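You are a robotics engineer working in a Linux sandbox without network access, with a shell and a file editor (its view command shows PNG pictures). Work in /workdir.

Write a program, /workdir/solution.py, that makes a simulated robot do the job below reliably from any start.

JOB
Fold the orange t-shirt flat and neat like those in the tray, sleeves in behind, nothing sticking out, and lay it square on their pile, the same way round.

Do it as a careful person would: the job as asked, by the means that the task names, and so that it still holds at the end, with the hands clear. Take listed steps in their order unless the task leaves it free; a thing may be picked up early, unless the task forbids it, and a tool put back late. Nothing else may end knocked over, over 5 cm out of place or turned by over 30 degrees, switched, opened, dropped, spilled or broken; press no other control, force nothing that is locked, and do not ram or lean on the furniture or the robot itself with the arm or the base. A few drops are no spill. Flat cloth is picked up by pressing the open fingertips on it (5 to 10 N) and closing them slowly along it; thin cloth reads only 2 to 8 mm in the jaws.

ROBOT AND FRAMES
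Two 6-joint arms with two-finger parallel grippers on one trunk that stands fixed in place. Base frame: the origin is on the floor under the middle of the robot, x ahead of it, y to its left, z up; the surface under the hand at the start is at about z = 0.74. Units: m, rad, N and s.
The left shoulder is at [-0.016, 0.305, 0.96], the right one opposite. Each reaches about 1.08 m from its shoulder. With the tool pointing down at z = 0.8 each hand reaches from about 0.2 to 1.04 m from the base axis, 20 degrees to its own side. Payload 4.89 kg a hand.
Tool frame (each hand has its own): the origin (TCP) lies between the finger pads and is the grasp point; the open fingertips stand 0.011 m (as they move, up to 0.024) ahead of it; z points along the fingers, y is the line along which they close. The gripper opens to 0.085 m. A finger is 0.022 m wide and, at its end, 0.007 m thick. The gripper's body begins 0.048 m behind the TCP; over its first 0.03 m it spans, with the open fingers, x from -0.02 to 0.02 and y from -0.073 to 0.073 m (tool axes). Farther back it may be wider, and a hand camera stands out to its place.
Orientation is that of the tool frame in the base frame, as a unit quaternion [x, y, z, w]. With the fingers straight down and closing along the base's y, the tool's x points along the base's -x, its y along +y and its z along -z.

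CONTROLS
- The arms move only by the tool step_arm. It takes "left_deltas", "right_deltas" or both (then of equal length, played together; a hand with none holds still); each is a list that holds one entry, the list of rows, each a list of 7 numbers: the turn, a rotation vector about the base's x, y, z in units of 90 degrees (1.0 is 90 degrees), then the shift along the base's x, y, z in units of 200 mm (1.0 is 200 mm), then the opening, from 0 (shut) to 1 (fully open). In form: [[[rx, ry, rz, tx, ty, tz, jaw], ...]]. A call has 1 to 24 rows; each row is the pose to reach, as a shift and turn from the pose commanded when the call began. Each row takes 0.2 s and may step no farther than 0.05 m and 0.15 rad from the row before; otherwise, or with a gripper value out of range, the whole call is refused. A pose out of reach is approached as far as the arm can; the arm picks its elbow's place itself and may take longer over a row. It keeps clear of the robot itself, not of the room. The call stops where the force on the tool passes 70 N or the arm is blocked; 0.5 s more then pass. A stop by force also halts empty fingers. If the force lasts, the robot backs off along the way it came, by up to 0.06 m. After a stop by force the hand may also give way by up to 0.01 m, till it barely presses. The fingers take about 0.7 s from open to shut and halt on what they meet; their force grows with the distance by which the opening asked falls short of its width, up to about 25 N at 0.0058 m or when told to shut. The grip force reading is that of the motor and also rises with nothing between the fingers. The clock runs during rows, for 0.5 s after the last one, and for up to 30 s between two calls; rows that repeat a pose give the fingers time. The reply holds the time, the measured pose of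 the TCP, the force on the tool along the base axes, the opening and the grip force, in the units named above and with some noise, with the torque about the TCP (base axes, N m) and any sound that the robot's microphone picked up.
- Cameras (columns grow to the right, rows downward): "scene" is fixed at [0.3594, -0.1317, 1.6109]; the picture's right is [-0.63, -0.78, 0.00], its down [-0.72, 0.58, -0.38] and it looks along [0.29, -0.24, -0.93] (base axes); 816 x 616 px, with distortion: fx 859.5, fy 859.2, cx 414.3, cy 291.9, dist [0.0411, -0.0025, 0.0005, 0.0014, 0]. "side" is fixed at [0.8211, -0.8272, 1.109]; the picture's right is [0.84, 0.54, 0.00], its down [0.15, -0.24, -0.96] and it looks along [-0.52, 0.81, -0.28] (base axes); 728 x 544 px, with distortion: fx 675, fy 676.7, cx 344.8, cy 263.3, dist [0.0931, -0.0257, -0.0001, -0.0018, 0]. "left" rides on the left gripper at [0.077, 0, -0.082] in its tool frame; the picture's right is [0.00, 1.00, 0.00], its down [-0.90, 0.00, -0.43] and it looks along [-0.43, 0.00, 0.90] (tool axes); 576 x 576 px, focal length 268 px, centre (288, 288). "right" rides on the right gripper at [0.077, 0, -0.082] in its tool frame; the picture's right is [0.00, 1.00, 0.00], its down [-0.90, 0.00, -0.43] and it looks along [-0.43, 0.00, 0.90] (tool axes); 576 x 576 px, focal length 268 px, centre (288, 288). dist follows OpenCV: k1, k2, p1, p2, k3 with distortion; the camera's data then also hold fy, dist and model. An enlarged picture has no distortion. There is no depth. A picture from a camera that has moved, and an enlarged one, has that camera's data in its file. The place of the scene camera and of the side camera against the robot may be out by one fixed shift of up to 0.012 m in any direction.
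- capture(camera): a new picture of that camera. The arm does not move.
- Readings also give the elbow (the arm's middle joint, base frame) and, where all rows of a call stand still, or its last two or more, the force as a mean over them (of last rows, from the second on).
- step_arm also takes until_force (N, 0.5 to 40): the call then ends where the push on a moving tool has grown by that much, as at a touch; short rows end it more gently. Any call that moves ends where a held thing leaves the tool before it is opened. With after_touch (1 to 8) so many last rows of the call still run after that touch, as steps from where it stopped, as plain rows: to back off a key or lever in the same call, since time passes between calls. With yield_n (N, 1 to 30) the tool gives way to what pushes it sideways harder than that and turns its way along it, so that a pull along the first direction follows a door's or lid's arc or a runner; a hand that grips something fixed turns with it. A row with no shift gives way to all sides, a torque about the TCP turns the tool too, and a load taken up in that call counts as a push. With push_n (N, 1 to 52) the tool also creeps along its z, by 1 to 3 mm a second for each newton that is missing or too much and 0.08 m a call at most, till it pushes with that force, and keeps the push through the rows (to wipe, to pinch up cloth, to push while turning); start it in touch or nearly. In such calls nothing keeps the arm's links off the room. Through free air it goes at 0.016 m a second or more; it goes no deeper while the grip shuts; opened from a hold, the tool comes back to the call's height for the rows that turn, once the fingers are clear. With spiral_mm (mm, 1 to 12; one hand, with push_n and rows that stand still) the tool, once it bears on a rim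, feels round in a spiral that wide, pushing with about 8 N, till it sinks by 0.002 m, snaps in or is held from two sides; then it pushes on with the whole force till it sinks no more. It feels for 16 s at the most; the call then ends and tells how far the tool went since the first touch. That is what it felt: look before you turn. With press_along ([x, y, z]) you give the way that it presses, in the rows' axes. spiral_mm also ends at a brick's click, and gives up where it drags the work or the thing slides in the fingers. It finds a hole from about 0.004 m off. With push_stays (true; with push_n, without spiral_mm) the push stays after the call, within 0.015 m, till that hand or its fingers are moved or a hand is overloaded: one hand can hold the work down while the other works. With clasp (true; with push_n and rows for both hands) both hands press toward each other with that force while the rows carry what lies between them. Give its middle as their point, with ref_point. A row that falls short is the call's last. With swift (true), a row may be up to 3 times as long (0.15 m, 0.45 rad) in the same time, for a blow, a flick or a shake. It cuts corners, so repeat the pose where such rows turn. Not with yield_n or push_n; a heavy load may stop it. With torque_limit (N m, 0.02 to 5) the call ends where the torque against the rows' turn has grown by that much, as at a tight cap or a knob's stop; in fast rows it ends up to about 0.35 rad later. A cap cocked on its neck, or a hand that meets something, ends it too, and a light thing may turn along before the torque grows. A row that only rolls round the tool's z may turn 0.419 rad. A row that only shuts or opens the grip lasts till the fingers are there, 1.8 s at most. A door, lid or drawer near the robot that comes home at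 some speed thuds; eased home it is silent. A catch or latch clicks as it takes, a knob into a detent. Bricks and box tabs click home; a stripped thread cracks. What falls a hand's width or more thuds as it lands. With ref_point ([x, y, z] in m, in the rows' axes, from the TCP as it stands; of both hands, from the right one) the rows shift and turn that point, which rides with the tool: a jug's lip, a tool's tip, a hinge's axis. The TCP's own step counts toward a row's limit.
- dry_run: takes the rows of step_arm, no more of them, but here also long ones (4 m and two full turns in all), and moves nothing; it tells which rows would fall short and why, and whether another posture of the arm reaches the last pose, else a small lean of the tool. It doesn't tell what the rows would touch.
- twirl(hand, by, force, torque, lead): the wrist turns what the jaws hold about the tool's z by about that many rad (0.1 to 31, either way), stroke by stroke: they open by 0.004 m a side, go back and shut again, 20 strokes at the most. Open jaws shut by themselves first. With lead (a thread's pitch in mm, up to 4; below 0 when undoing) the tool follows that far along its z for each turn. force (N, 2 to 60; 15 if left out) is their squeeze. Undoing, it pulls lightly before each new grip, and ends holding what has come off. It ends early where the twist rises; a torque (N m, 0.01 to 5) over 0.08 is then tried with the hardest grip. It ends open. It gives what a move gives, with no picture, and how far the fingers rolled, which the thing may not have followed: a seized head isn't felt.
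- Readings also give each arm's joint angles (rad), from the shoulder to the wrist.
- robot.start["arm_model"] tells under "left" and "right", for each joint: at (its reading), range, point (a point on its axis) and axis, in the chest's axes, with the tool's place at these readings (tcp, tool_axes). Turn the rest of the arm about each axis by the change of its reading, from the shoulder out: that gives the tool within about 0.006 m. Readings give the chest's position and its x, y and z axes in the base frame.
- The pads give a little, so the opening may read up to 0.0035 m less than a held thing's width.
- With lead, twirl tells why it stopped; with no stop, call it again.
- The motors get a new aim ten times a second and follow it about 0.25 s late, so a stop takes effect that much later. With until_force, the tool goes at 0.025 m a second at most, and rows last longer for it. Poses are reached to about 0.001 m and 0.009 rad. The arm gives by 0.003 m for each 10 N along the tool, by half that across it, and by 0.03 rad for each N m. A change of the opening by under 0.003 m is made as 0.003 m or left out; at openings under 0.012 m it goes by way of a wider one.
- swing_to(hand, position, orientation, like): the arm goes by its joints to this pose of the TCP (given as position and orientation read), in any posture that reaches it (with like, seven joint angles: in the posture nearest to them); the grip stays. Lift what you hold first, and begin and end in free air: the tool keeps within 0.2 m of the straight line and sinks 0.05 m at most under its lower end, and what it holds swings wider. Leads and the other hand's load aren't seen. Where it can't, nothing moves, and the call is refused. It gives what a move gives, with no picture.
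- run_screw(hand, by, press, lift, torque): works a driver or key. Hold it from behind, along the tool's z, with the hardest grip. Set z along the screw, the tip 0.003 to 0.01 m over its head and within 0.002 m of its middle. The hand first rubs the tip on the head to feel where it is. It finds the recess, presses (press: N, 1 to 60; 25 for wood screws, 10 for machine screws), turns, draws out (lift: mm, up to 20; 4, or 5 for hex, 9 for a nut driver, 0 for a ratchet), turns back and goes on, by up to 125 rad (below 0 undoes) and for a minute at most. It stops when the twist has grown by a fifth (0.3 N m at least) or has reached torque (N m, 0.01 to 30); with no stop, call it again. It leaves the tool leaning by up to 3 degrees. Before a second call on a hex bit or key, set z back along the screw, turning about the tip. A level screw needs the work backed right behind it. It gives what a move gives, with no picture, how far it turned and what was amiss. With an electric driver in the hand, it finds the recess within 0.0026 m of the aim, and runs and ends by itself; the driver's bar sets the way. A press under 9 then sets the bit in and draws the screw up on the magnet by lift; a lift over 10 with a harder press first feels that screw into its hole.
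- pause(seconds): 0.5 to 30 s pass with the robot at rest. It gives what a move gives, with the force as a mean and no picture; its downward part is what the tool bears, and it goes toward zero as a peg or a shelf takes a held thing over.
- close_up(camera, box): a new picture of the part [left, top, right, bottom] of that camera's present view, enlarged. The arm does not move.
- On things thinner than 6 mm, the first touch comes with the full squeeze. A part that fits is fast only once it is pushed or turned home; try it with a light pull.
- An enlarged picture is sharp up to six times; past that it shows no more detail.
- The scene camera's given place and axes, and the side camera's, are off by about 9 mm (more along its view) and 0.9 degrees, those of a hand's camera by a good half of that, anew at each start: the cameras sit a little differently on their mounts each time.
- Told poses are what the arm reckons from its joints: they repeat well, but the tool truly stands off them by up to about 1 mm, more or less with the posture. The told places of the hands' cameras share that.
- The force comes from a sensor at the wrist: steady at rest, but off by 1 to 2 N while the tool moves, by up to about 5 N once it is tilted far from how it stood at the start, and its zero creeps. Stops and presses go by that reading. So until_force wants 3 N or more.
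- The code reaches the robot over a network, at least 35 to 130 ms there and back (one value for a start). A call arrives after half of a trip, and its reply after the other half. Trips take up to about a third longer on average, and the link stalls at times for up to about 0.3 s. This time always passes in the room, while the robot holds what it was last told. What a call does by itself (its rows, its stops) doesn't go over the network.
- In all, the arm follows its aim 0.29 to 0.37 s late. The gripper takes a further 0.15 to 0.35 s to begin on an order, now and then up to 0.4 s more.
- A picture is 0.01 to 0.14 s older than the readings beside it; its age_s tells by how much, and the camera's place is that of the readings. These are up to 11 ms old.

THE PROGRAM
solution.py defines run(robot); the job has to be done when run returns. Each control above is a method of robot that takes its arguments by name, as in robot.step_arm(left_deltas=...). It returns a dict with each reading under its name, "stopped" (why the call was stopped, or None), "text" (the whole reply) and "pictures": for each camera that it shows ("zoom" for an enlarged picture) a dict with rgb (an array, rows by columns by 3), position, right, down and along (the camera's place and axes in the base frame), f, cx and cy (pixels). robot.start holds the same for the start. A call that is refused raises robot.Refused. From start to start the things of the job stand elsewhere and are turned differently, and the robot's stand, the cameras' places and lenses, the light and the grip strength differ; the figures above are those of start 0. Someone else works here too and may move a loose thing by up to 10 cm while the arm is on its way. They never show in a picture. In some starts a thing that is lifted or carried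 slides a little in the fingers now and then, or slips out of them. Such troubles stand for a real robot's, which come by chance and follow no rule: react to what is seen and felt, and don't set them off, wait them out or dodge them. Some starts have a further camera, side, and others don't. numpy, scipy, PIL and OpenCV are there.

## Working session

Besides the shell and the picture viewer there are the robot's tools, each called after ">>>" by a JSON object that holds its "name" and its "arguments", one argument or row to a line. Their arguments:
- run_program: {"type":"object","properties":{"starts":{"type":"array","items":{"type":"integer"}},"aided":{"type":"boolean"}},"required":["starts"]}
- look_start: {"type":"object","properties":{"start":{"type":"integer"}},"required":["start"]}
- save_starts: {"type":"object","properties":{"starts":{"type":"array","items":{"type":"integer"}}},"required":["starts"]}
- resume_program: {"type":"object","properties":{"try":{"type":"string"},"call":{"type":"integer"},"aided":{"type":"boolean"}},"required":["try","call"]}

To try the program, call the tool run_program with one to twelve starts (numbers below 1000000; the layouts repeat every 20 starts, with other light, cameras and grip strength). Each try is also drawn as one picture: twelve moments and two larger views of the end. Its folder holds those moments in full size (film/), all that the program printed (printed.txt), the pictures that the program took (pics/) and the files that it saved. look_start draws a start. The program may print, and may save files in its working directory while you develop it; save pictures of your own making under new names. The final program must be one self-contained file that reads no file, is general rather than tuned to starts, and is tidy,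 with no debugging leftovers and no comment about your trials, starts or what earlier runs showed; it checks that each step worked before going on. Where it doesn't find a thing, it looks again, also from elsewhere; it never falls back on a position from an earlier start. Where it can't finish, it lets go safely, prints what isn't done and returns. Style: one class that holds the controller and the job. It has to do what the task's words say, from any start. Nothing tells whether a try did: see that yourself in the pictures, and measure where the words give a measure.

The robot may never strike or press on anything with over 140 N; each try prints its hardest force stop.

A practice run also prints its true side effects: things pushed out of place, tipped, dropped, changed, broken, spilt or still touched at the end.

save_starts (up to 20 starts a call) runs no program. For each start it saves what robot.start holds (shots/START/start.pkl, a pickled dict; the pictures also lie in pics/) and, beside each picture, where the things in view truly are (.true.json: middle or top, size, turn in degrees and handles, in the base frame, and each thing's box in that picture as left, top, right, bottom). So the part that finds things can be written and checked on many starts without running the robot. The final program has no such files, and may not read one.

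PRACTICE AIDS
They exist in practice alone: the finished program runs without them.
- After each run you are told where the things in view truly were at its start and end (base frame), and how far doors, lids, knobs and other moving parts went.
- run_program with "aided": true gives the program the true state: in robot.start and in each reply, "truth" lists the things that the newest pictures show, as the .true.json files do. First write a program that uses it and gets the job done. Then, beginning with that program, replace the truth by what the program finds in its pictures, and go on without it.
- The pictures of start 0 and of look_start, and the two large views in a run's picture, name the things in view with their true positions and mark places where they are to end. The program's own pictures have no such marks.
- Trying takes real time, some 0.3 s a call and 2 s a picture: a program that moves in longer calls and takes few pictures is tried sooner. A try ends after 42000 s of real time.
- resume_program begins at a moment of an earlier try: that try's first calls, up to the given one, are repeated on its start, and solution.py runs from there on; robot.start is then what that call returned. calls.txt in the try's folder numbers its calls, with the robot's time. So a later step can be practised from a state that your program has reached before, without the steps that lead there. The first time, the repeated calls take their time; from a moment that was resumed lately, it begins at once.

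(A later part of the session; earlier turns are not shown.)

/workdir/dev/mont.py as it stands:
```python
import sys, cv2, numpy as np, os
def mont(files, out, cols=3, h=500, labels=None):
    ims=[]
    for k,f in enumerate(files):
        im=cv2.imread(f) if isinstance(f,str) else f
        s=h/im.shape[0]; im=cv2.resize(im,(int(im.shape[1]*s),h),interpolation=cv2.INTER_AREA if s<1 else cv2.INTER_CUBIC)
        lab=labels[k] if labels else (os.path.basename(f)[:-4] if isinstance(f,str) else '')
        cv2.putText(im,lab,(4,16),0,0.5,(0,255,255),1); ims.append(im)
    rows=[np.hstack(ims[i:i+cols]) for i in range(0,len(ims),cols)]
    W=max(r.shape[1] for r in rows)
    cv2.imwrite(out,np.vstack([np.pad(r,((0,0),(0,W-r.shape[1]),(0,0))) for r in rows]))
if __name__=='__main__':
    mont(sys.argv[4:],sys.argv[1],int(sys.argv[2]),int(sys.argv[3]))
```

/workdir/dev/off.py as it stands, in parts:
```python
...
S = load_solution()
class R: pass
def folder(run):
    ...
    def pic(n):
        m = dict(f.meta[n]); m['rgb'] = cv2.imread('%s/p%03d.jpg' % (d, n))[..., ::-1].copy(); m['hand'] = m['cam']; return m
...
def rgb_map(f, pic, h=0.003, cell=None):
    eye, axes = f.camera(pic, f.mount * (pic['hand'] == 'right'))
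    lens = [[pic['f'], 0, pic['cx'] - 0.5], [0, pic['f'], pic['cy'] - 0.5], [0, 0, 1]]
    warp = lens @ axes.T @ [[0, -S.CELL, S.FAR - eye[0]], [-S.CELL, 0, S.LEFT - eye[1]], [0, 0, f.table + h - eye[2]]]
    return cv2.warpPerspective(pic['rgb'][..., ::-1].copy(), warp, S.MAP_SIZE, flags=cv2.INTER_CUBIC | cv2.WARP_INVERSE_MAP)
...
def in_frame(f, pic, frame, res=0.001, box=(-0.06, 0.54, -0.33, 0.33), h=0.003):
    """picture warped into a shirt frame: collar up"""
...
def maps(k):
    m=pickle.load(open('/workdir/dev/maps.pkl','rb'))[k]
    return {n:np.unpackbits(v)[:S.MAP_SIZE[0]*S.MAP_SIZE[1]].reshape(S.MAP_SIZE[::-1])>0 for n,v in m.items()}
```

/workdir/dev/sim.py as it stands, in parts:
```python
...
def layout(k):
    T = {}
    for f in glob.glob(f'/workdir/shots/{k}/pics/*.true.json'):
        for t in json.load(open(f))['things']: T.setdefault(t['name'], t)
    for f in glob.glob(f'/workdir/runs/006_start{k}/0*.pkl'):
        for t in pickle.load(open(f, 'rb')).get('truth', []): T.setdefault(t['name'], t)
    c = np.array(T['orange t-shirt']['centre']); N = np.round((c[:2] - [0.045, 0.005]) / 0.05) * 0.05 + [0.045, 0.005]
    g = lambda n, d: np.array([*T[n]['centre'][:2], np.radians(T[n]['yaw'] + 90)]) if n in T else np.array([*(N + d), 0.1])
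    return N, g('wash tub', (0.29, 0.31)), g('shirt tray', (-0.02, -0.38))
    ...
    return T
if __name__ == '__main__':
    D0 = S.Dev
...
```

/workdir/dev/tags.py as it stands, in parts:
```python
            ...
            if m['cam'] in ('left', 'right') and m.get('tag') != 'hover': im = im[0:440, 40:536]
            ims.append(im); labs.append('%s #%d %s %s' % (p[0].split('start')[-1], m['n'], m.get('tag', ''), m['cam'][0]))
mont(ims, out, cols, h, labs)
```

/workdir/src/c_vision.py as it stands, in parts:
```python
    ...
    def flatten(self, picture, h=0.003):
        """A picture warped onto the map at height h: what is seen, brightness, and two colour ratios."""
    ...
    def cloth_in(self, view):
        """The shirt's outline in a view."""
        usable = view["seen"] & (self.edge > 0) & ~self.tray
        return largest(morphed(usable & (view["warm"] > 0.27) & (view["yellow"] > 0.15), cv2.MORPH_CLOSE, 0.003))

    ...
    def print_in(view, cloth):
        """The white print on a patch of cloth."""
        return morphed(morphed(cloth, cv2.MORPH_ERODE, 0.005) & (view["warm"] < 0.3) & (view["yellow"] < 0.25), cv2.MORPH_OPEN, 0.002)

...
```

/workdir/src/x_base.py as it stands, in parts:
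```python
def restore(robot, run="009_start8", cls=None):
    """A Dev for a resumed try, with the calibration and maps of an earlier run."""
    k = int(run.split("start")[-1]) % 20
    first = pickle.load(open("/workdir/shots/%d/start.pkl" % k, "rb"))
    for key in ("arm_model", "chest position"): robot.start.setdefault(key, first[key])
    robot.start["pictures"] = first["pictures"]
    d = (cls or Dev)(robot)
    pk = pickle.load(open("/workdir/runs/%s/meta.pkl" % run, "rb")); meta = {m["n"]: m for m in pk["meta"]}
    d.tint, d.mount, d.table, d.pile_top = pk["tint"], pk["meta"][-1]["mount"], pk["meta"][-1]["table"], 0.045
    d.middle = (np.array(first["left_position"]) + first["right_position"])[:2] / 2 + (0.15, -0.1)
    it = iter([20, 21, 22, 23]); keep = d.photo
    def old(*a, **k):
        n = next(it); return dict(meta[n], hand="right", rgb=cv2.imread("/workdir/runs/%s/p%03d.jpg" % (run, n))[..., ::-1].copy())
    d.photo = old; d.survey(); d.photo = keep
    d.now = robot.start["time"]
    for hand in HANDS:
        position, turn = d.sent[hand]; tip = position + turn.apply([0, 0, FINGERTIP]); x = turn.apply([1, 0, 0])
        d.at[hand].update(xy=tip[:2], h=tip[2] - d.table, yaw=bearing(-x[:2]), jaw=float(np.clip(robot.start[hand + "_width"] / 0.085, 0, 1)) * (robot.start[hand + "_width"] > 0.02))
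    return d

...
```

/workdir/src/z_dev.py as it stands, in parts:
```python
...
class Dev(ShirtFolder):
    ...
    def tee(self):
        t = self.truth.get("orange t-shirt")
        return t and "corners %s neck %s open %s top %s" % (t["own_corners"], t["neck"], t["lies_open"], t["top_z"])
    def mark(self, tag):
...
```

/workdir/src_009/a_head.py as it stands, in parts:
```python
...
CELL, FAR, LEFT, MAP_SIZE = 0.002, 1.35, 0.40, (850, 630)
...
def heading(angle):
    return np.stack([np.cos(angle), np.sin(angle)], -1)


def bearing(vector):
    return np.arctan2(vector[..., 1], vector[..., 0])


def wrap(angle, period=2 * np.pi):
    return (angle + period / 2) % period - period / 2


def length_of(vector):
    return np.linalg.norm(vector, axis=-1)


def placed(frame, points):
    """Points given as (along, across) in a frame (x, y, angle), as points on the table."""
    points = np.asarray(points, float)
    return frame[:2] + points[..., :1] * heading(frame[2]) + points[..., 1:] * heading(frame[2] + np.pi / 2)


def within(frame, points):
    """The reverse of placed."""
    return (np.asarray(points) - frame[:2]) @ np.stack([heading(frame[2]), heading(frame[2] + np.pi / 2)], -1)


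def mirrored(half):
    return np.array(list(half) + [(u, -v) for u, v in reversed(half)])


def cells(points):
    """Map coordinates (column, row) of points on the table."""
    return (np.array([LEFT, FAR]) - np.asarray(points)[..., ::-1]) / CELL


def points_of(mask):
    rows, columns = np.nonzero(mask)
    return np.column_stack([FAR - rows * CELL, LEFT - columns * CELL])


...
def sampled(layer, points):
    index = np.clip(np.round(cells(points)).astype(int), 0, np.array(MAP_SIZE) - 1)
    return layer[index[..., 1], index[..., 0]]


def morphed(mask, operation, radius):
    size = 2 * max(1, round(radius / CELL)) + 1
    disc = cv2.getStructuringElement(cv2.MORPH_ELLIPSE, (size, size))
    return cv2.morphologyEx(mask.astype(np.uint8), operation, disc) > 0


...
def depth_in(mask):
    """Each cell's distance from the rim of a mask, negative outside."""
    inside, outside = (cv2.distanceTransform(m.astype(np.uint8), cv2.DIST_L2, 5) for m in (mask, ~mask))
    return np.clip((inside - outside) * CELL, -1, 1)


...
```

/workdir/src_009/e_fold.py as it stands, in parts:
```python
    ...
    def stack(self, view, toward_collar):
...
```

View /workdir/view/a.png

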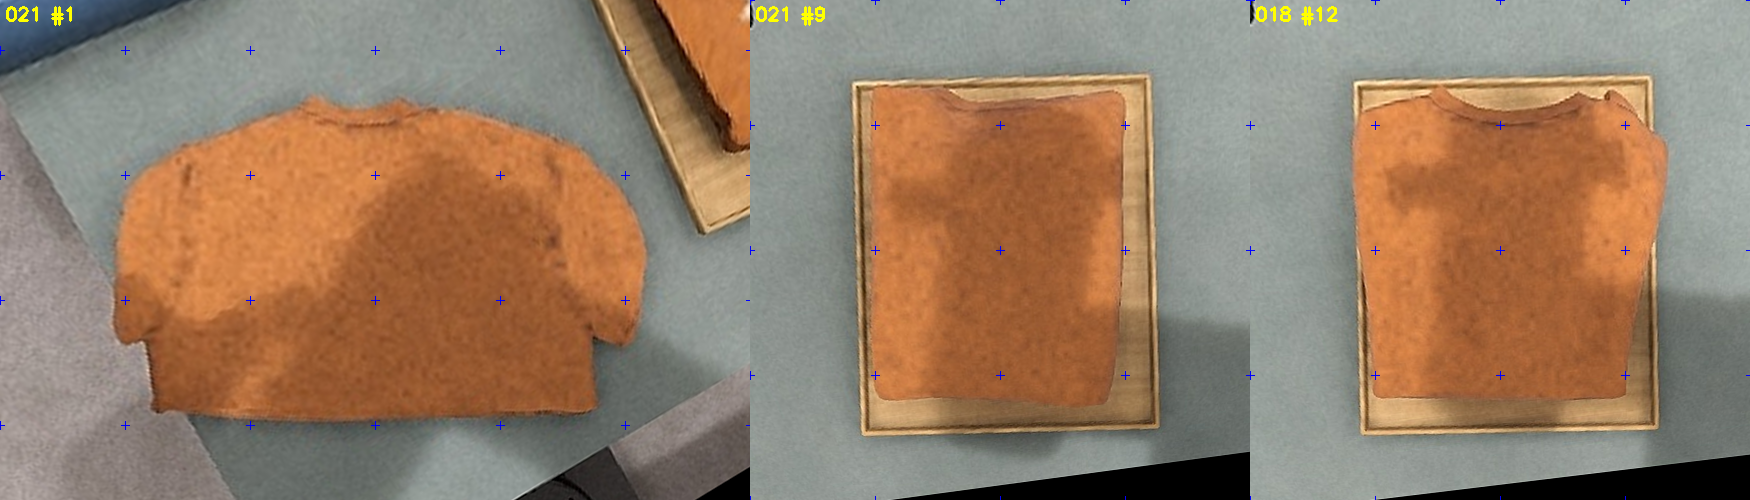

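View /workdir/view/b.png

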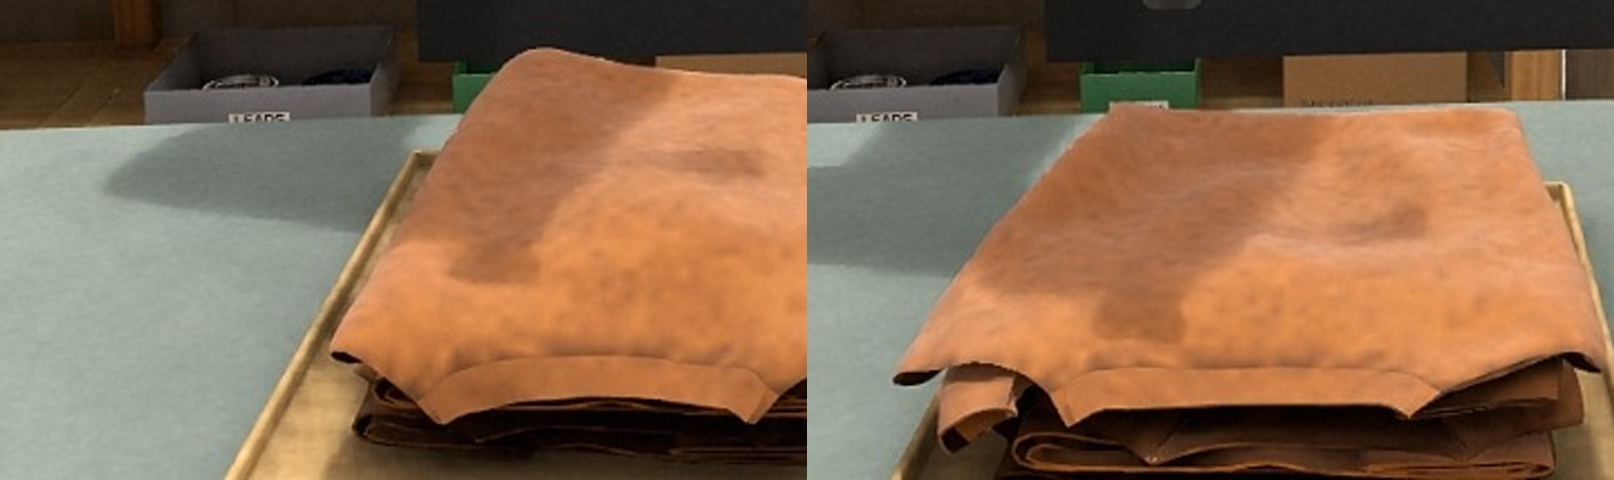

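```bash
cd /workdir
ls -d runs/009*; for r in runs/009*; do echo $r $(grep -E "STAGE|did |span|TROUBLE" $r/log.txt | sed -E 's/^\[[^]]*\] //; s/STAGE //; s/by_edge.*//' | cut -c1-22 | tr '\n' ' ' | cut -c1-260); done; cat > dev/seq.py <<'E'
"""seq.py out cols run..: one row per run, the judged states warped to the map (robot at the bottom)"""
import sys; from off import *
out, cols = sys.argv[1], int(sys.argv[2]); rows=[]
for a in sys.argv[3:]:
    run=a.split(':')[0]; skip=int((a+':0').split(':')[1]); f=folder(run); ims=[]
    for n,m in f.meta.items():
        if m.get('tag')=='judge':
            im=rgb_map(f,f.pic(n)); t=m['truth'].get('orange t-shirt'); c=m.get('centre', S.placed(m['judge'][0],(0.25,0)) if 'judge' in m else (0.6,-0.3)); c=S.cells(c).astype(int)
            if t:
                for p,col in zip(t['own_corners']+[t['neck']],[(0,255,0)]*2+[(255,0,0)]*2+[(255,255,255)]): cv2.circle(im,tuple(S.cells(p[:2]).astype(int).tolist()),4,col,1)
            im=np.pad(im,((200,200),(200,200),(0,0)))[c[1]+40:c[1]+360,c[0]+40:c[0]+360]; im=cv2.resize(im,(280,280),interpolation=cv2.INTER_AREA)
            cv2.putText(im,'%s #%d %s'%(run.split('start')[1],n,m['stage'][:12]),(3,14),0,0.45,(0,255,255),1); ims.append(im)
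    ims=ims[skip:skip+cols]; rows.append(np.hstack(ims+[np.zeros((280,280,3),np.uint8)]*(cols-len(ims))))
cv2.imwrite(out,np.vstack(rows))
E
R=$(ls runs | grep ^009); python3 dev/seq.py view/a.png 7 $(echo $R | cut -d' ' -f1-6);  python3 dev/seq.py view/b.png 7 $(echo $R | cut -d' ' -f7-12)
```

```text
runs/009_start1
runs/009_start11
runs/009_start12
runs/009_start15
runs/009_start2
runs/009_start31
runs/009_start34
runs/009_start4
runs/009_start5
runs/009_start6
runs/009_start8
runs/009_start9
runs/009_start1 by_tips span 0.520 by_corner span 0.384 TROUBLE the left hand TROUBLE the left hand TROUBLE the left hand TROUBLE the left hand
runs/009_start11 by_tips span 0.581 by_corner span 0.390 span 0.295 did hem TROUBLE the left hand TROUBLE the left hand span 0.303 did hem span 0.316 did hem fold carry_over ('B', 0.0, carry_over ('B', 0.0, self.stage = name; self.stage = name;
runs/009_start12 by_tips span 0.474 by_corner span 0.342 by_corner span 0.469 by_tips span 0.498 by_corner span 0.343 span 0.299 did hem span 0.299 did hem span 0.302 did hem span 0.307 did hem TROUBLE the shirt coul fold carry_over ('B', 0.0, carry_over ('B', 0.0, s
runs/009_start15 by_tips span 0.481 by_corner span 0.382 span 0.296 did shoulders TROUBLE a move was sto span 0.283 did hem span 0.309 did hem span 0.300 did shoulders fold carry_over ('B', 0.0, carry_over (np.float64 carry_over ('B', 0.0, carry_over ('B', 0.0, sel
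runs/009_start2 by_tips span 0.516 by_corner span 0.405 span 0.232 did hem span 0.236 did hem span 0.253 did hem span 0.345 did hem fold carry_over ('B', 0.0, carry_over ('A', 0.0, self.stage = name; self.stage = name;
runs/009_start31 by_tips span 0.452 by_corner span 0.348 span 0.337 did hem span 0.339 did hem span 0.328 did hem span 0.326 did hem span 0.324 did hem span 0.334 did hem span 0.336 did hem TROUBLE the shirt coul span 0.336 did hem span 0.323 did hem span 0.315 did h
runs/009_start34 by_tips span 0.508 by_corner span 0.356 by_corner span 0.380 span 0.293 did hem by_tips span 0.509 by_corner span 0.299 by_corner span 0.479 by_tips span 0.576 by_corner span 0.387 TROUBLE the shirt coul span 0.282 did hem span 0.325 did shoulders fold carr
runs/009_start4 by_tips span 0.537 by_corner span 0.305 by_corner span 0.545 by_tips span 0.551 by_corner span 0.309 by_corner span 0.499 by_tips span 0.582 by_corner span 0.346 by_corner span 0.456 TROUBLE the shirt coul span 0.303 did hem span 0.292 did shoulders TROUBLE
runs/009_start5 by_tips span 0.539 by_corner span 0.399 span 0.305 did hem span 0.308 did hem span 0.327 TROUBLE a move was sto TROUBLE the right hand span 0.271 did hem span 0.289 did hem span 0.284 did hem fold carry_over ('B', 0.0, carry_over ('B', 0.0, self.s
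runs/009_start6 by_tips span 0.533 by_corner span 0.339 span 0.222 did hem TROUBLE the left hand TROUBLE the left hand TROUBLE the left hand TROUBLE the left hand
runs/009_start8 by_tips span 0.449 by_corner span 0.333 span 0.247 did hem span 0.287 did hem span 0.302 did shoulders fold carry_over ('B', 0.0, carry_over ('B', 0.4, self.stage = name; self.stage = name;
runs/009_start9 by_tips span 0.523 by_corner span 0.294 span 0.307 did shoulders span 0.303 did hem TROUBLE a move was sto TROUBLE the left hand TROUBLE the left hand TROUBLE the left hand
```

View /workdir/view/a.png

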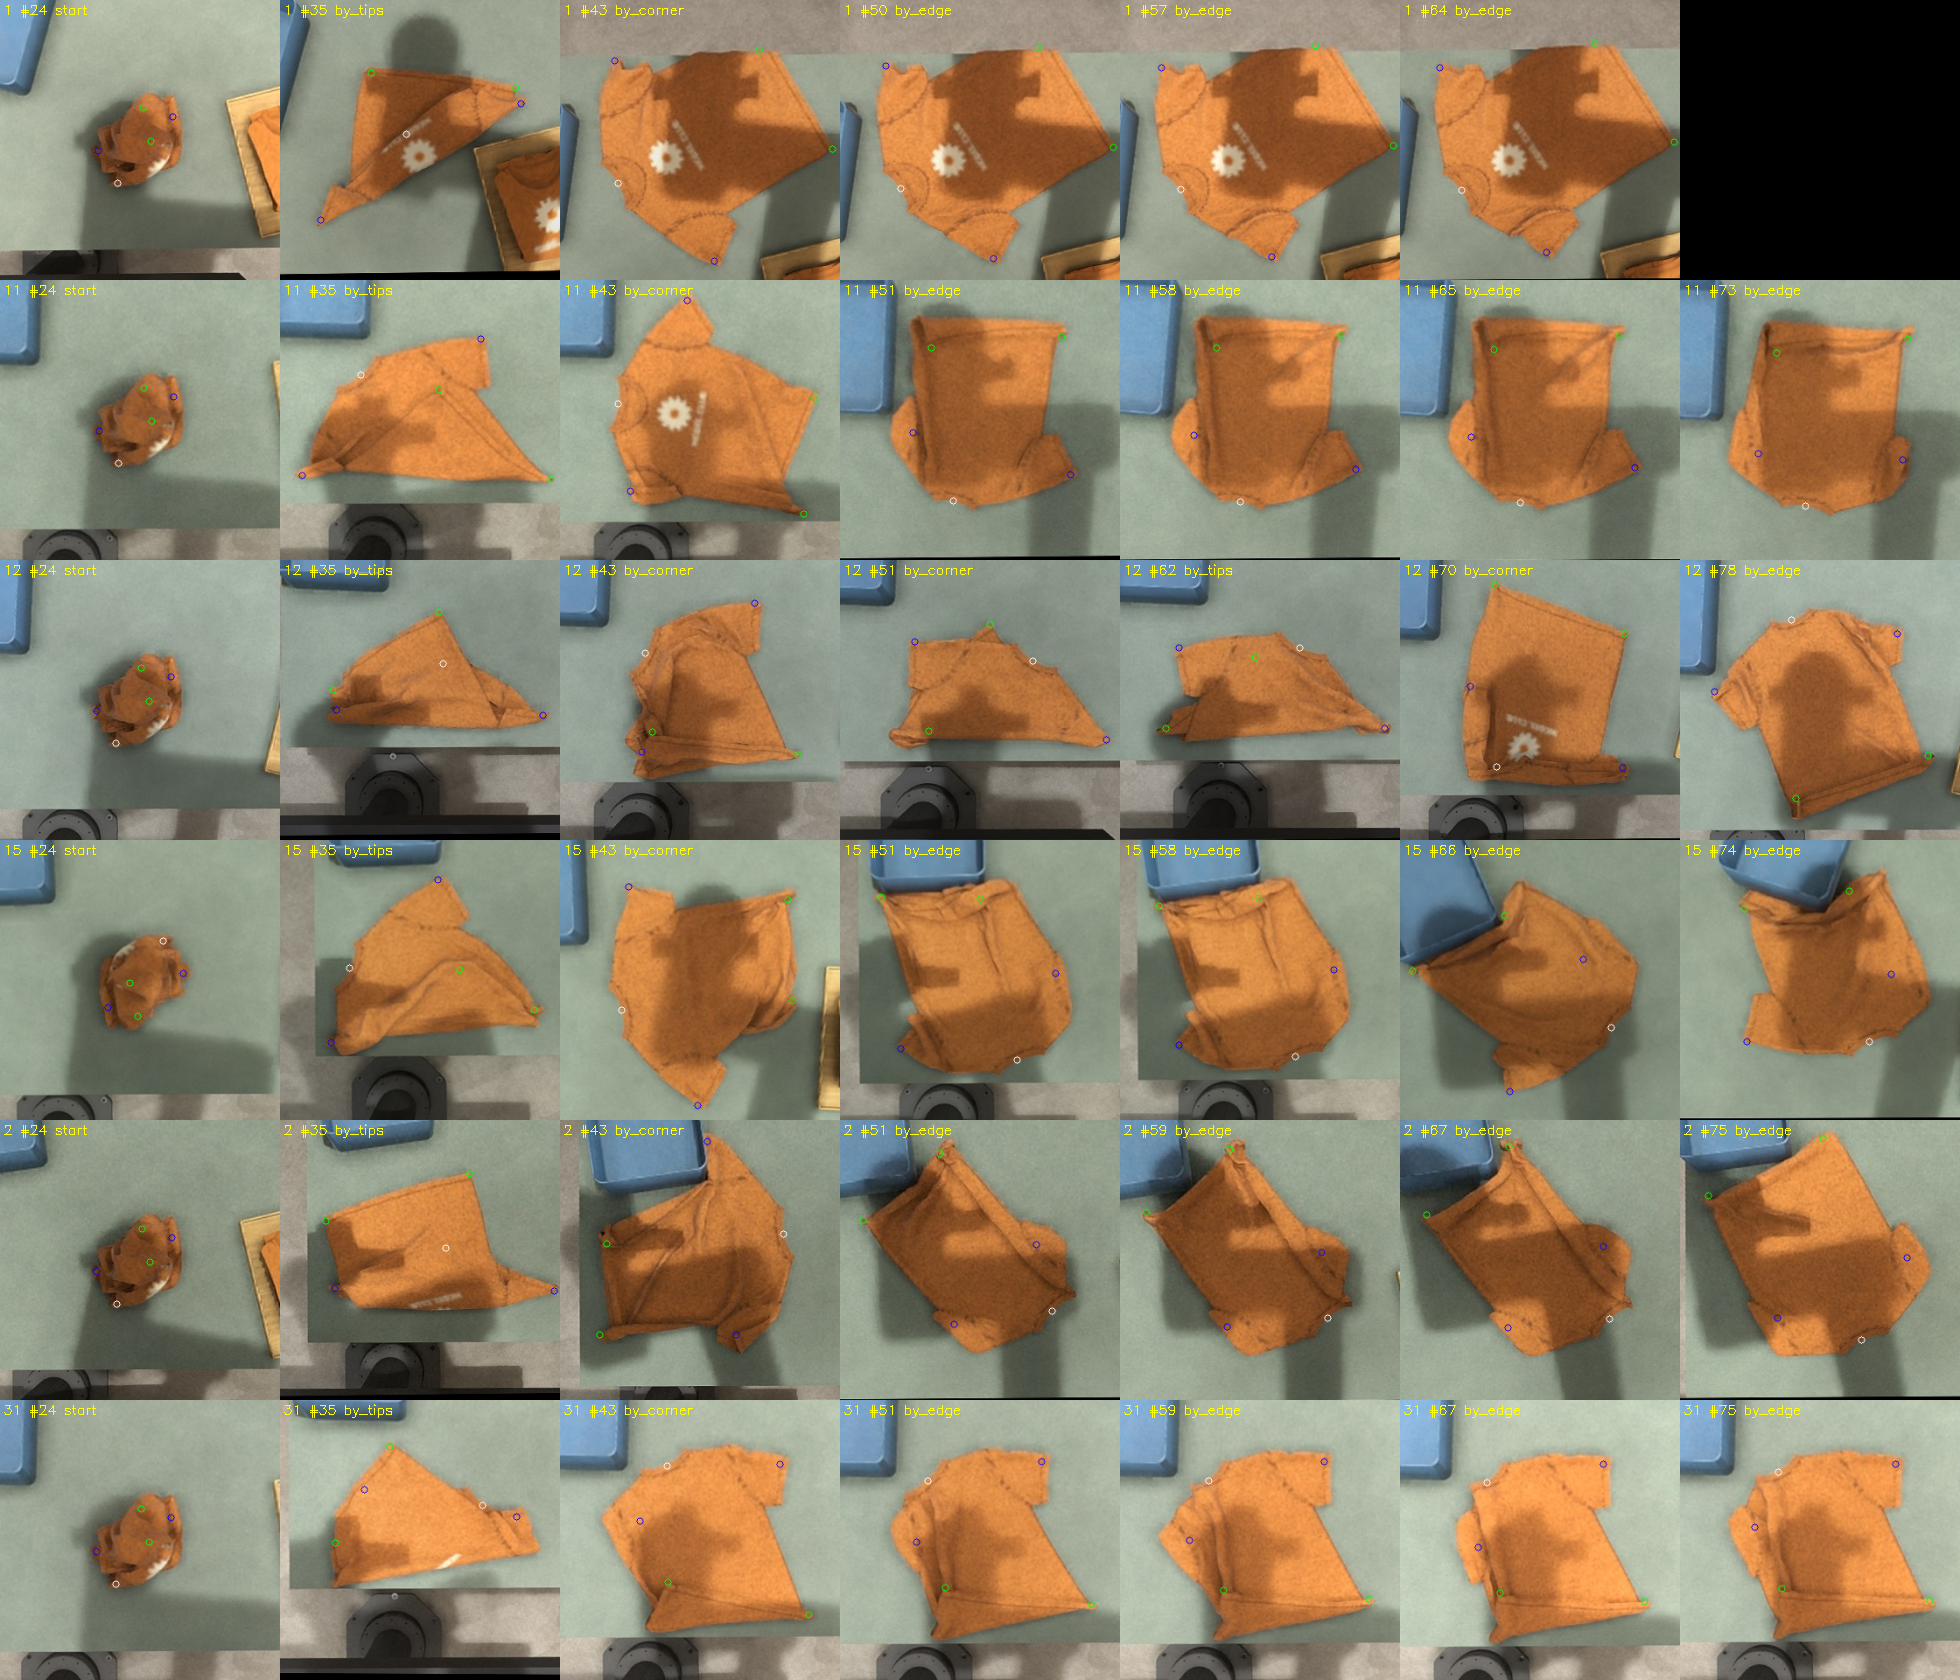

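View /workdir/view/b.png

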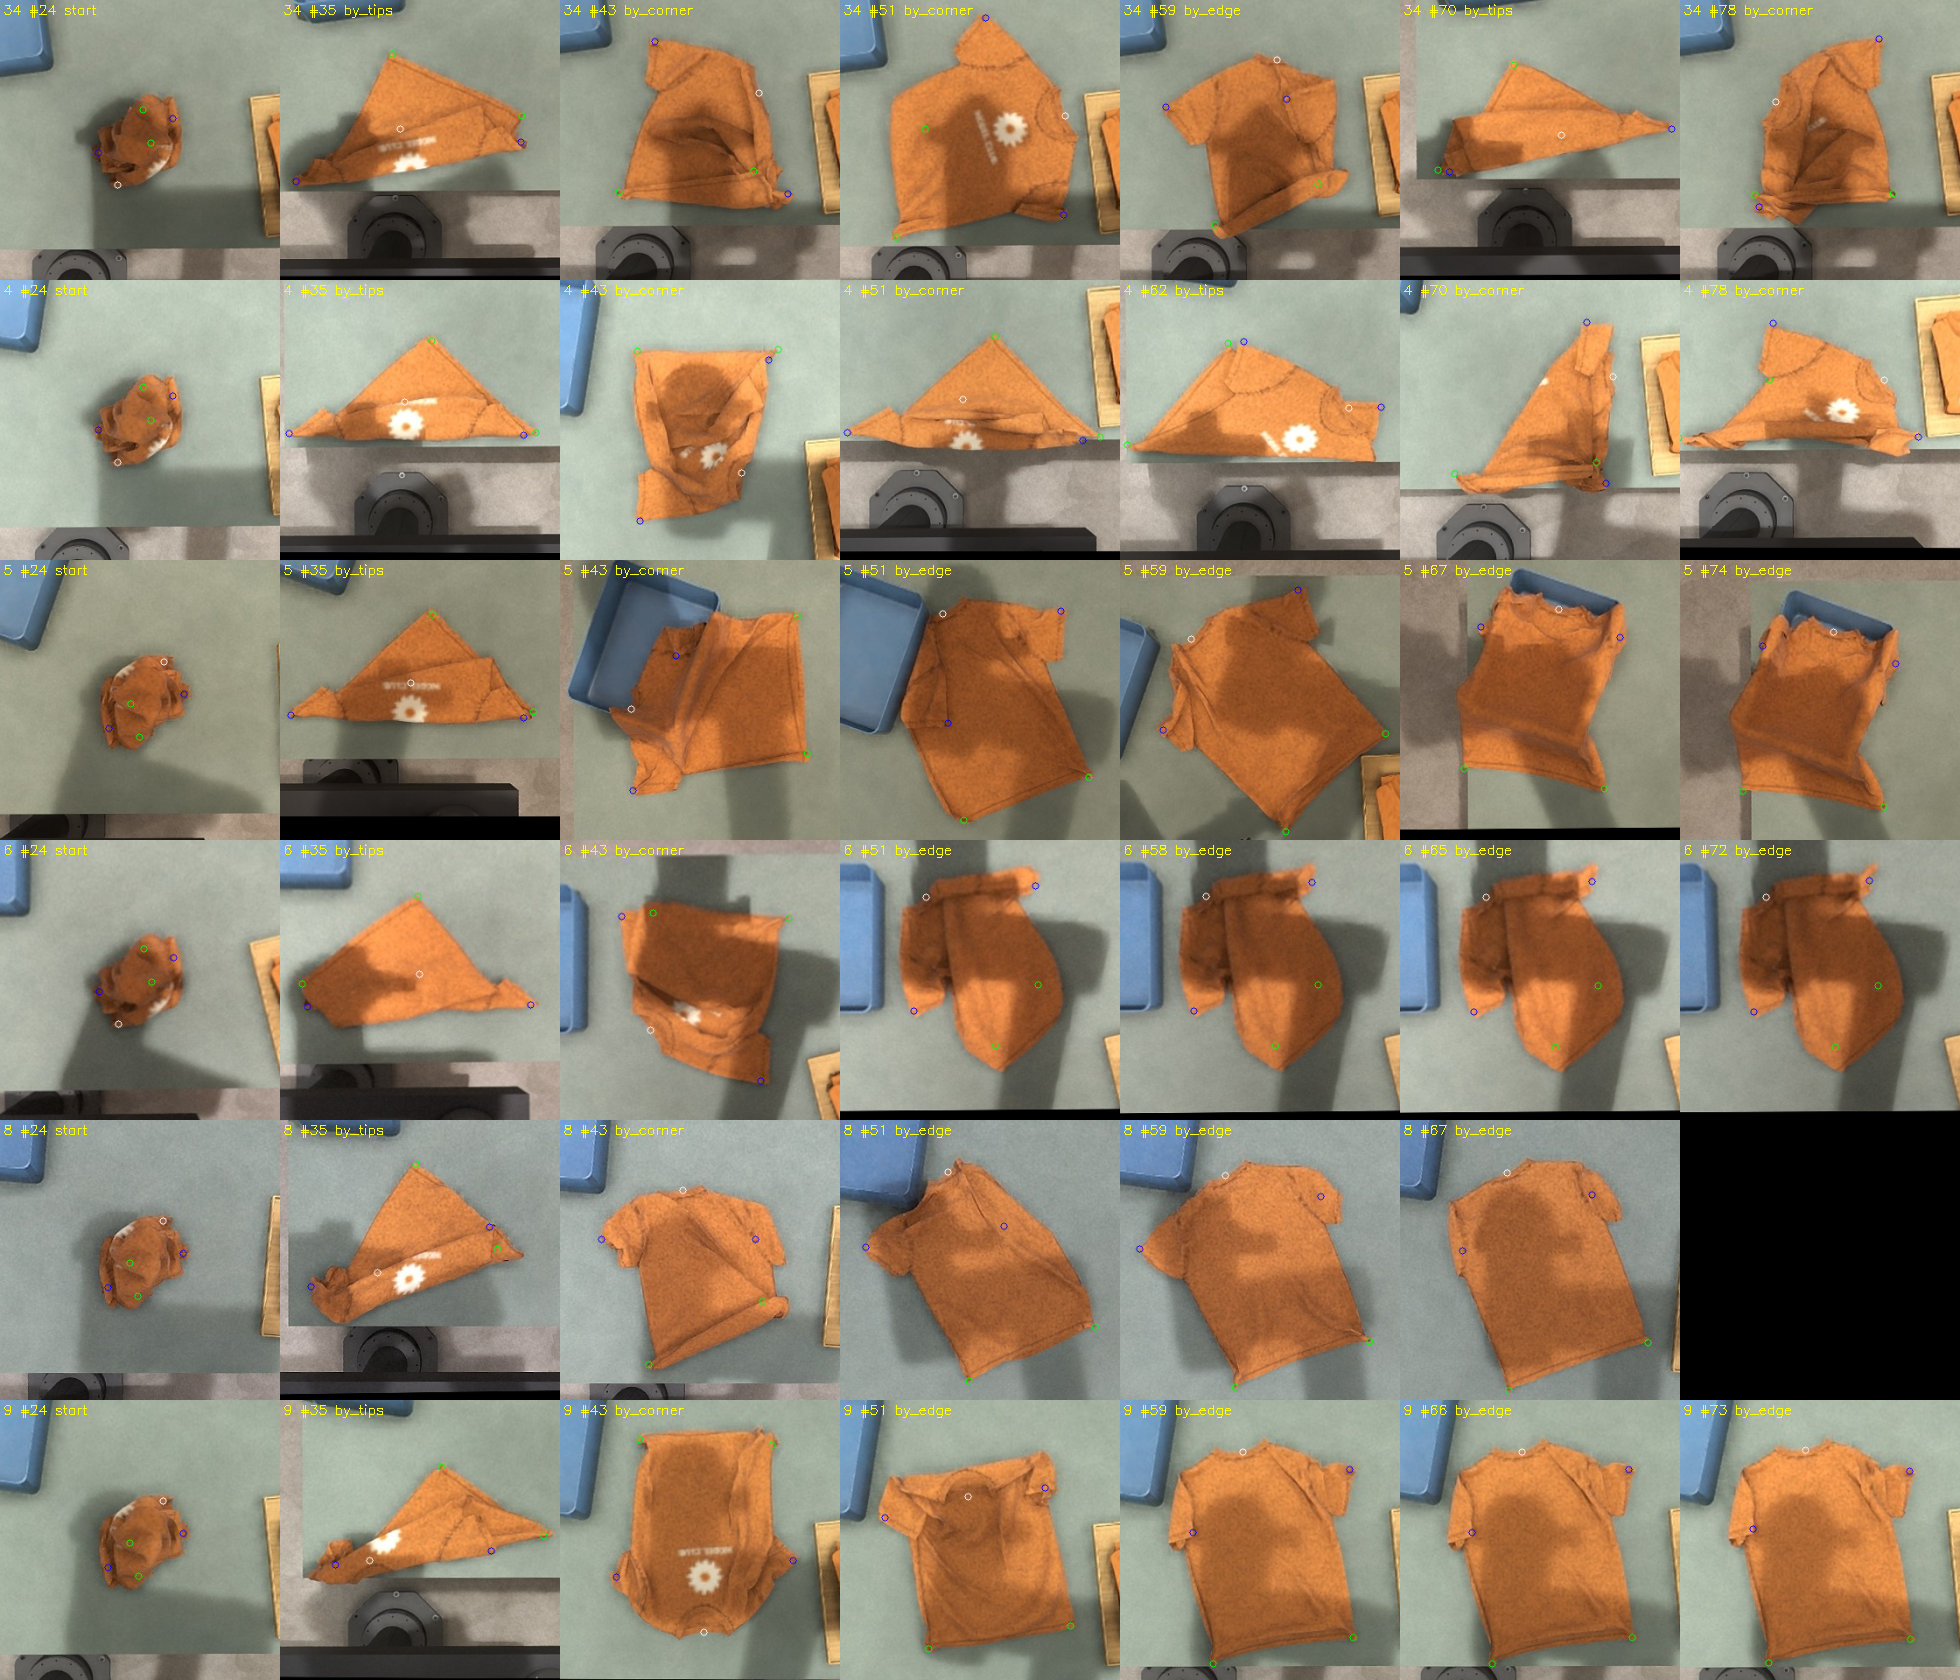

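```bash
cd /workdir
for r in runs/009*; do echo $r $(grep -B100 -m2 span $r/log.txt | grep push_n | grep -v "left the" | sed -E 's/.*rows [0-9]+ dt [0-9.]+//; s/ \[[^]]*\]//g; s/F\[[^]]*\]//g' | tr '\n' ';' | tr -d '|' ) $(grep -m2 span $r/log.txt | awk '{print $NF}'); done; grep -h PILE runs/009*/log.txt | cut -c15-120
cd dev; python3 - <<'E'
from off import *
ims=[]
for run,n in (('009_start1',43),('009_start34',51),('009_start9',66)):
    f=folder(run); p=f.pic(n); t=p['truth']['orange t-shirt']; a,b=np.array(t['own_corners'])[:2,:2]; nk=np.array(t['neck'][:2])
    fr=p['judge'][0] if run=='009_start34' else np.append((a+b)/2,S.bearing(nk-(a+b)/2))
    im,to=in_frame(f,p,fr,res=0.001,box=(-0.04,0.52,-0.3,0.3))
    for u in np.arange(0,0.51,0.05):
        for v in np.arange(-0.3,0.31,0.05): cv2.circle(im,tuple(to((u,v)).tolist()),1,(255,0,0),-1)
    ims.append(im)
cv2.imwrite('../view/a.png',np.hstack(ims))
E
```

```text
runs/009_start1 r w0.0080 ; l w0.0048 ; r w0.0051 ; l w0.0035 r w0.0038 ; 0.520 0.384
runs/009_start11 r w0.0085 ; l w0.0056 ; r w0.0041 ; l w0.0044 r w0.0041 ; 0.581 0.390
runs/009_start12 r w0.0073 ; l w0.0087 ; r w0.0039 ; l w0.0084 r w0.0039 ; 0.474 0.342
runs/009_start15 r w0.0080 ; l w0.0080 ; r w0.0060 ; l w0.0040 r w0.0040 ; 0.481 0.382
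runs/009_start2 r w0.0068 ; l w0.0056 ; r w0.0044 ; l w0.0036 r w0.0040 ; 0.516 0.405
runs/009_start31 r w0.0064 ; l w0.0045 ; r w0.0045 ; l w0.0045 r w0.0035 ; 0.452 0.348
runs/009_start34 r w0.0072 ; l w0.0052 ; r w0.0040 ; l w0.0040 r w0.0065 ; 0.508 0.356
runs/009_start4 r w0.0084 ; l w0.0042 ; r w0.0057 ; l w0.0042 r w0.0053 ; 0.537 0.305
runs/009_start5 r w0.0083 ; l w0.0035 ; r w0.0048 ; l w0.0035 r w0.0064 ; 0.539 0.399
runs/009_start6 r w0.0076 ; l w0.0052 ; r w0.0036 ; l w0.0064 r w0.0040 ; 0.533 0.339
runs/009_start8 r w0.0080 ; l w0.0070 ; r w0.0067 ; l w0.0038 r w0.0045 ; 0.449 0.333
runs/009_start9 r w0.0073 ; l w0.0065 ; r w0.0043 ; l w0.0035 r w0.0032 ; 0.523 0.294
 PILE [ 0.429 -0.687] 13.0 [0.224 0.201] ([0.432, -0.684, 0.776], -75.0)
 PILE [ 0.557 -0.778] 7.2 [0.224 0.201] ([0.559, -0.775, 0.776], -80.0)
 PILE [ 0.527 -0.775] -15.4 [0.225 0.202] ([0.532, -0.772, 0.776], -103.0)
 PILE [ 0.53  -0.822] -4.5 [0.224 0.201] ([0.534, -0.818, 0.776], -92.0)
 PILE [ 0.478 -0.768] 12.3 [0.225 0.201] ([0.481, -0.764, 0.776], -75.0)
 PILE [ 0.557 -0.78 ] 7.6 [0.221 0.199] ([0.559, -0.775, 0.776], -80.0)
 PILE [ 0.52  -0.676] 5.1 [0.225 0.201] ([0.521, -0.673, 0.776], -82.0)
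 PILE [ 0.564 -0.7  ] 3.7 [0.224 0.2  ] ([0.568, -0.695, 0.776], -84.0)
 PILE [ 0.454 -0.859] 1.6 [0.224 0.202] ([0.455, -0.855, 0.776], -86.0)
 PILE [ 0.422 -0.839] 12.5 [0.223 0.201] ([0.424, -0.835, 0.776], -76.0)
 PILE [ 0.505 -0.727] -5.6 [0.224 0.202] ([0.507, -0.724, 0.776], -93.0)
 PILE [ 0.526 -0.782] 4.1 [0.225 0.202] ([0.529, -0.78, 0.776], -83.0)
```

View /workdir/view/a.png

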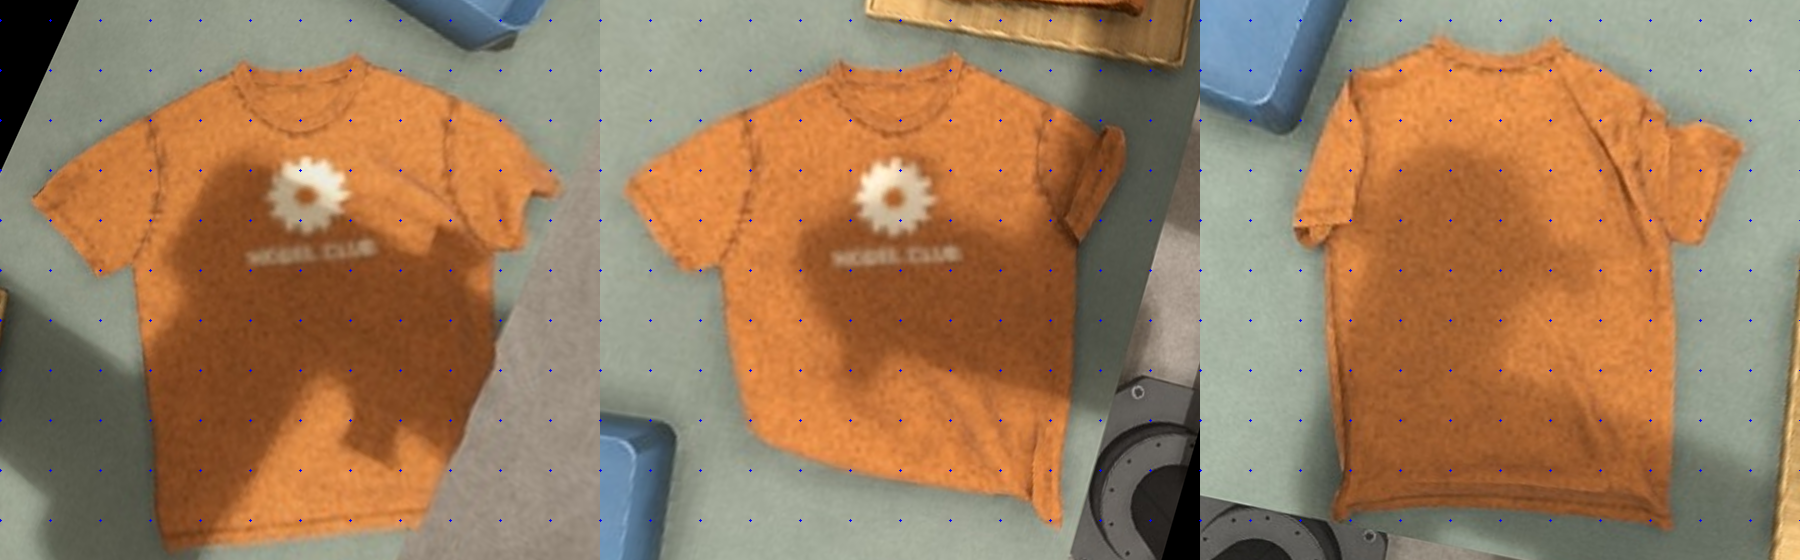

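```bash
cd /workdir
cat > dev/fit.py <<'E'
import sys, time; from off import *
from sol_names import *
OUTLINE = [(0, 0), (0, 0.168), (0.27, 0.177), (0.255, 0.212), (0.335, 0.272), (0.42, 0.15), (0.462, 0.07), (0.475, 0.056), (0.464, 0.025), (0.464, 0)]
SEAMS = [[(0.016, 0), (0.016, 0.155)], [(0.285, 0.17), (0.325, 0.148), (0.37, 0.143), (0.41, 0.148)], [(0.449, 0), (0.452, 0.04)]]
PRINT = [(0.34, 0.025), (0.315, 0), (0.365, 0), (0.282, 0.01), (0.282, 0.03), (0.282, 0.05)]
KEEP_OUT = [(-0.03, 0), (-0.03, 0.2), (0.17, 0.21), (0.2, 0.29), (0.33, 0.32), (0.45, 0.29), (0.5, 0.17), (0.505, 0)]
BINS = 24
def probes(line, step=0.016):
    """Rows of (along, across, outward angle) on a line and on its mirror image."""
    rows = [(*p, bearing(np.subtract(b, a)) - np.pi / 2 + np.pi) for a, b in zip(line, line[1:])
            for n in [max(1, round(length_of(np.subtract(b, a)) / step))] for p in np.linspace(a, b, 2 * n + 1)[1::2]]
    return np.vstack([rows, np.multiply(rows, (1, -1, -1))])

def evidence(view, middle):
    """layers on a 4 mm grid with rows along x, columns along y"""
    grid = middle + np.stack(np.meshgrid(*[np.arange(-300, 300) * CELL] * 2, indexing="ij"), -1)
    cloth = sampled(view["cloth"], grid); light = sampled(view["light"], grid); white = sampled(view["white"], grid)
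    soft = cv2.GaussianBlur(cloth.astype(np.float32), (0, 0), 3)
    outward = np.arctan2(*np.gradient(-soft)[::-1])
    rim = cloth & ~morphed(cloth, cv2.MORPH_ERODE, CELL) & (sampled(view["edge"], grid) > 0.006)
    inner = morphed(cloth, cv2.MORPH_ERODE, 0.008) & ~morphed(white, cv2.MORPH_DILATE, 0.008)
    def near(mask, sigma): return np.exp(-(cv2.distanceTransform((~mask[...]).astype(np.uint8), cv2.DIST_L2, 3)[::2, ::2] * CELL / sigma) ** 2 / 2)
    angles = np.arange(BINS) * 2 * np.pi / BINS
    rims = [near(rim & (abs(wrap(outward - a)) < 0.3), 0.009) for a in angles]
    offsets = np.stack(np.meshgrid(*[np.arange(-12, 13)] * 2, indexing="ij"), -1)
    dips = []
    for a in angles[:BINS // 2]:
        across, along = np.moveaxis(within(np.array([0, 0, a]), offsets), -1, 0)
        bands = [np.exp(-((across - shift) / 0.8) ** 2 / 2 - (along / 5) ** 2 / 2) for shift in (-2.5, 0, 2.5)]
        before, on, after = (cv2.filter2D(light, -1, band / band.sum()) for band in bands)
        dips.append(np.minimum(before, after) - on)
    noise = np.median(abs(np.array(dips)[:, inner]))
    lines = [inner & (dip > 3.0 * noise) & (dip >= 0.8 * np.max(dips, axis=0)) for dip in dips]
    seams = [near(line, 0.007) for line in lines]
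    view["lines"] = np.any(lines, axis=0); view["grid"] = grid
    return dict(rim=rims, seam=seams * 2, white=[near(white, 0.008)] * BINS, cloth=[soft[::2, ::2]] * BINS)

def fit_shirt(view):
    middle = view["points"].mean(0)
    layers = evidence(view, middle)
    kinds = [("rim", probes(OUTLINE[:3]), 1.0), ("rim", probes(OUTLINE[2:6]), 0.5), ("rim", probes(OUTLINE[5:]), 1.3), ("seam", np.vstack([probes(s) for s in SEAMS]), 0.9),
             ("white", np.array([(u, s * v, 0) for u, v in PRINT for s in (1, -1)]), 1.2), ("cloth", probes(KEEP_OUT, 0.025), -1.5)]
    best = []
    for angle in np.radians(np.arange(0, 360, 3)):
        frame = np.append(-0.25 * heading(angle), angle); score = np.zeros((81, 81), np.float32)
        for name, rows, weight in kinds:
            corners = np.round(placed(frame, rows[:, :2]) / (2 * CELL)).astype(int) + 110
            for (i, j), turn in zip(corners, np.round((rows[:, 2] + angle) * BINS / (2 * np.pi)).astype(int) % BINS):
                score += weight * layers[name][turn][i:i + 81, j:j + 81]
        at = np.array(np.unravel_index(score.argmax(), score.shape))
        best.append((score.max(), frame + np.append(middle + (at - 40) * 2 * CELL, 0)))
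    top = max(best, key=lambda b: b[0])
    rival = max(s for s, f in best if abs(wrap(f[2] - top[1][2])) > 0.6)
    return top[1], top[0], rival

def views(runs, stages=None):
    for run in runs:
        f = folder(run); k = int(run.split('start')[1]) % 20; m = maps(k); f.edge, f.tray = depth_in(m['top']), m['tray']; last=None
        for n, meta in f.meta.items():
            if meta.get('tag') == 'judge' and meta['stage'] != 'start':
                t = meta['truth'].get('orange t-shirt'); c = t and np.array(t['own_corners'])
                if t and last is not None and abs(c - last).max() < 0.03: continue
                last = c
                p = f.pic(n); v = f.flatten(p); v['cloth'] = f.cloth_in(v); v['points'] = points_of(v['cloth']); v['white'] = f.print_in(v, v['cloth']); v['edge'] = f.edge
                yield run, n, f, p, v, t
if __name__ == '__main__':
    import os
    ims = []
    for run, n, f, p, v, t in views(sorted(r for r in os.listdir('/workdir/runs') if r.startswith('009'))):
        t0 = time.time(); frame, score, rival = fit_shirt(v)
        errs = ''
        if t:
            loc = within(frame, np.array(t['own_corners'])[:, :2]); nk = within(frame, t['neck'][:2])
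            e = [min(length_of(loc[:2] - (0, s * 0.168))) for s in (1, -1)] + [length_of(nk - (0.464, 0))]; errs = ' '.join('%.0f' % (x * 100) for x in e)
        im = rgb_map(f, p); 
        for q in cells(v['grid'][v['lines']]).astype(int): im[q[1], q[0]] = (0, 0, 90)
        cv2.polylines(im, [cells(placed(frame, mirrored(OUTLINE))).astype(np.int32)], True, (255, 255, 255), 1)
        c = cells(v['points'].mean(0)).astype(int); im = cv2.resize(np.pad(im, ((200, 200), (200, 200), (0, 0)))[c[1] + 30:c[1] + 370, c[0] + 30:c[0] + 370], (240, 240), interpolation=cv2.INTER_AREA)
        cv2.putText(im, '%s#%d %.0f/%.0f e %s' % (run.split('start')[1], n, score, rival, errs), (3, 14), 0, 0.45, (0, 255, 255), 1); ims.append(im)
    print(len(ims), time.time() - t0)
    ims += [np.zeros_like(ims[0])] * (-len(ims) % 8); rows = [np.hstack(ims[i:i + 8]) for i in range(0, len(ims), 8)]
    cv2.imwrite('/workdir/view/a.png', np.vstack(rows[:5])); cv2.imwrite('/workdir/view/b.png', np.vstack(rows[5:]))
E
echo 'from off import S
globals().update({k: getattr(S, k) for k in "CELL heading bearing wrap length_of placed within mirrored cells points_of drawn sampled morphed largest hull depth_in area".split()})' > dev/sol_names.py; cd dev; python3 fit.py
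```

```text
78 0.7892987728118896/workdir/dev/fit.py:22: RuntimeWarning: overflow encountered in square
  def near(mask, sigma): return np.exp(-(cv2.distanceTransform((~mask[...]).astype(np.uint8), cv2.DIST_L2, 3)[::2, ::2] * CELL / sigma) ** 2 / 2)
```

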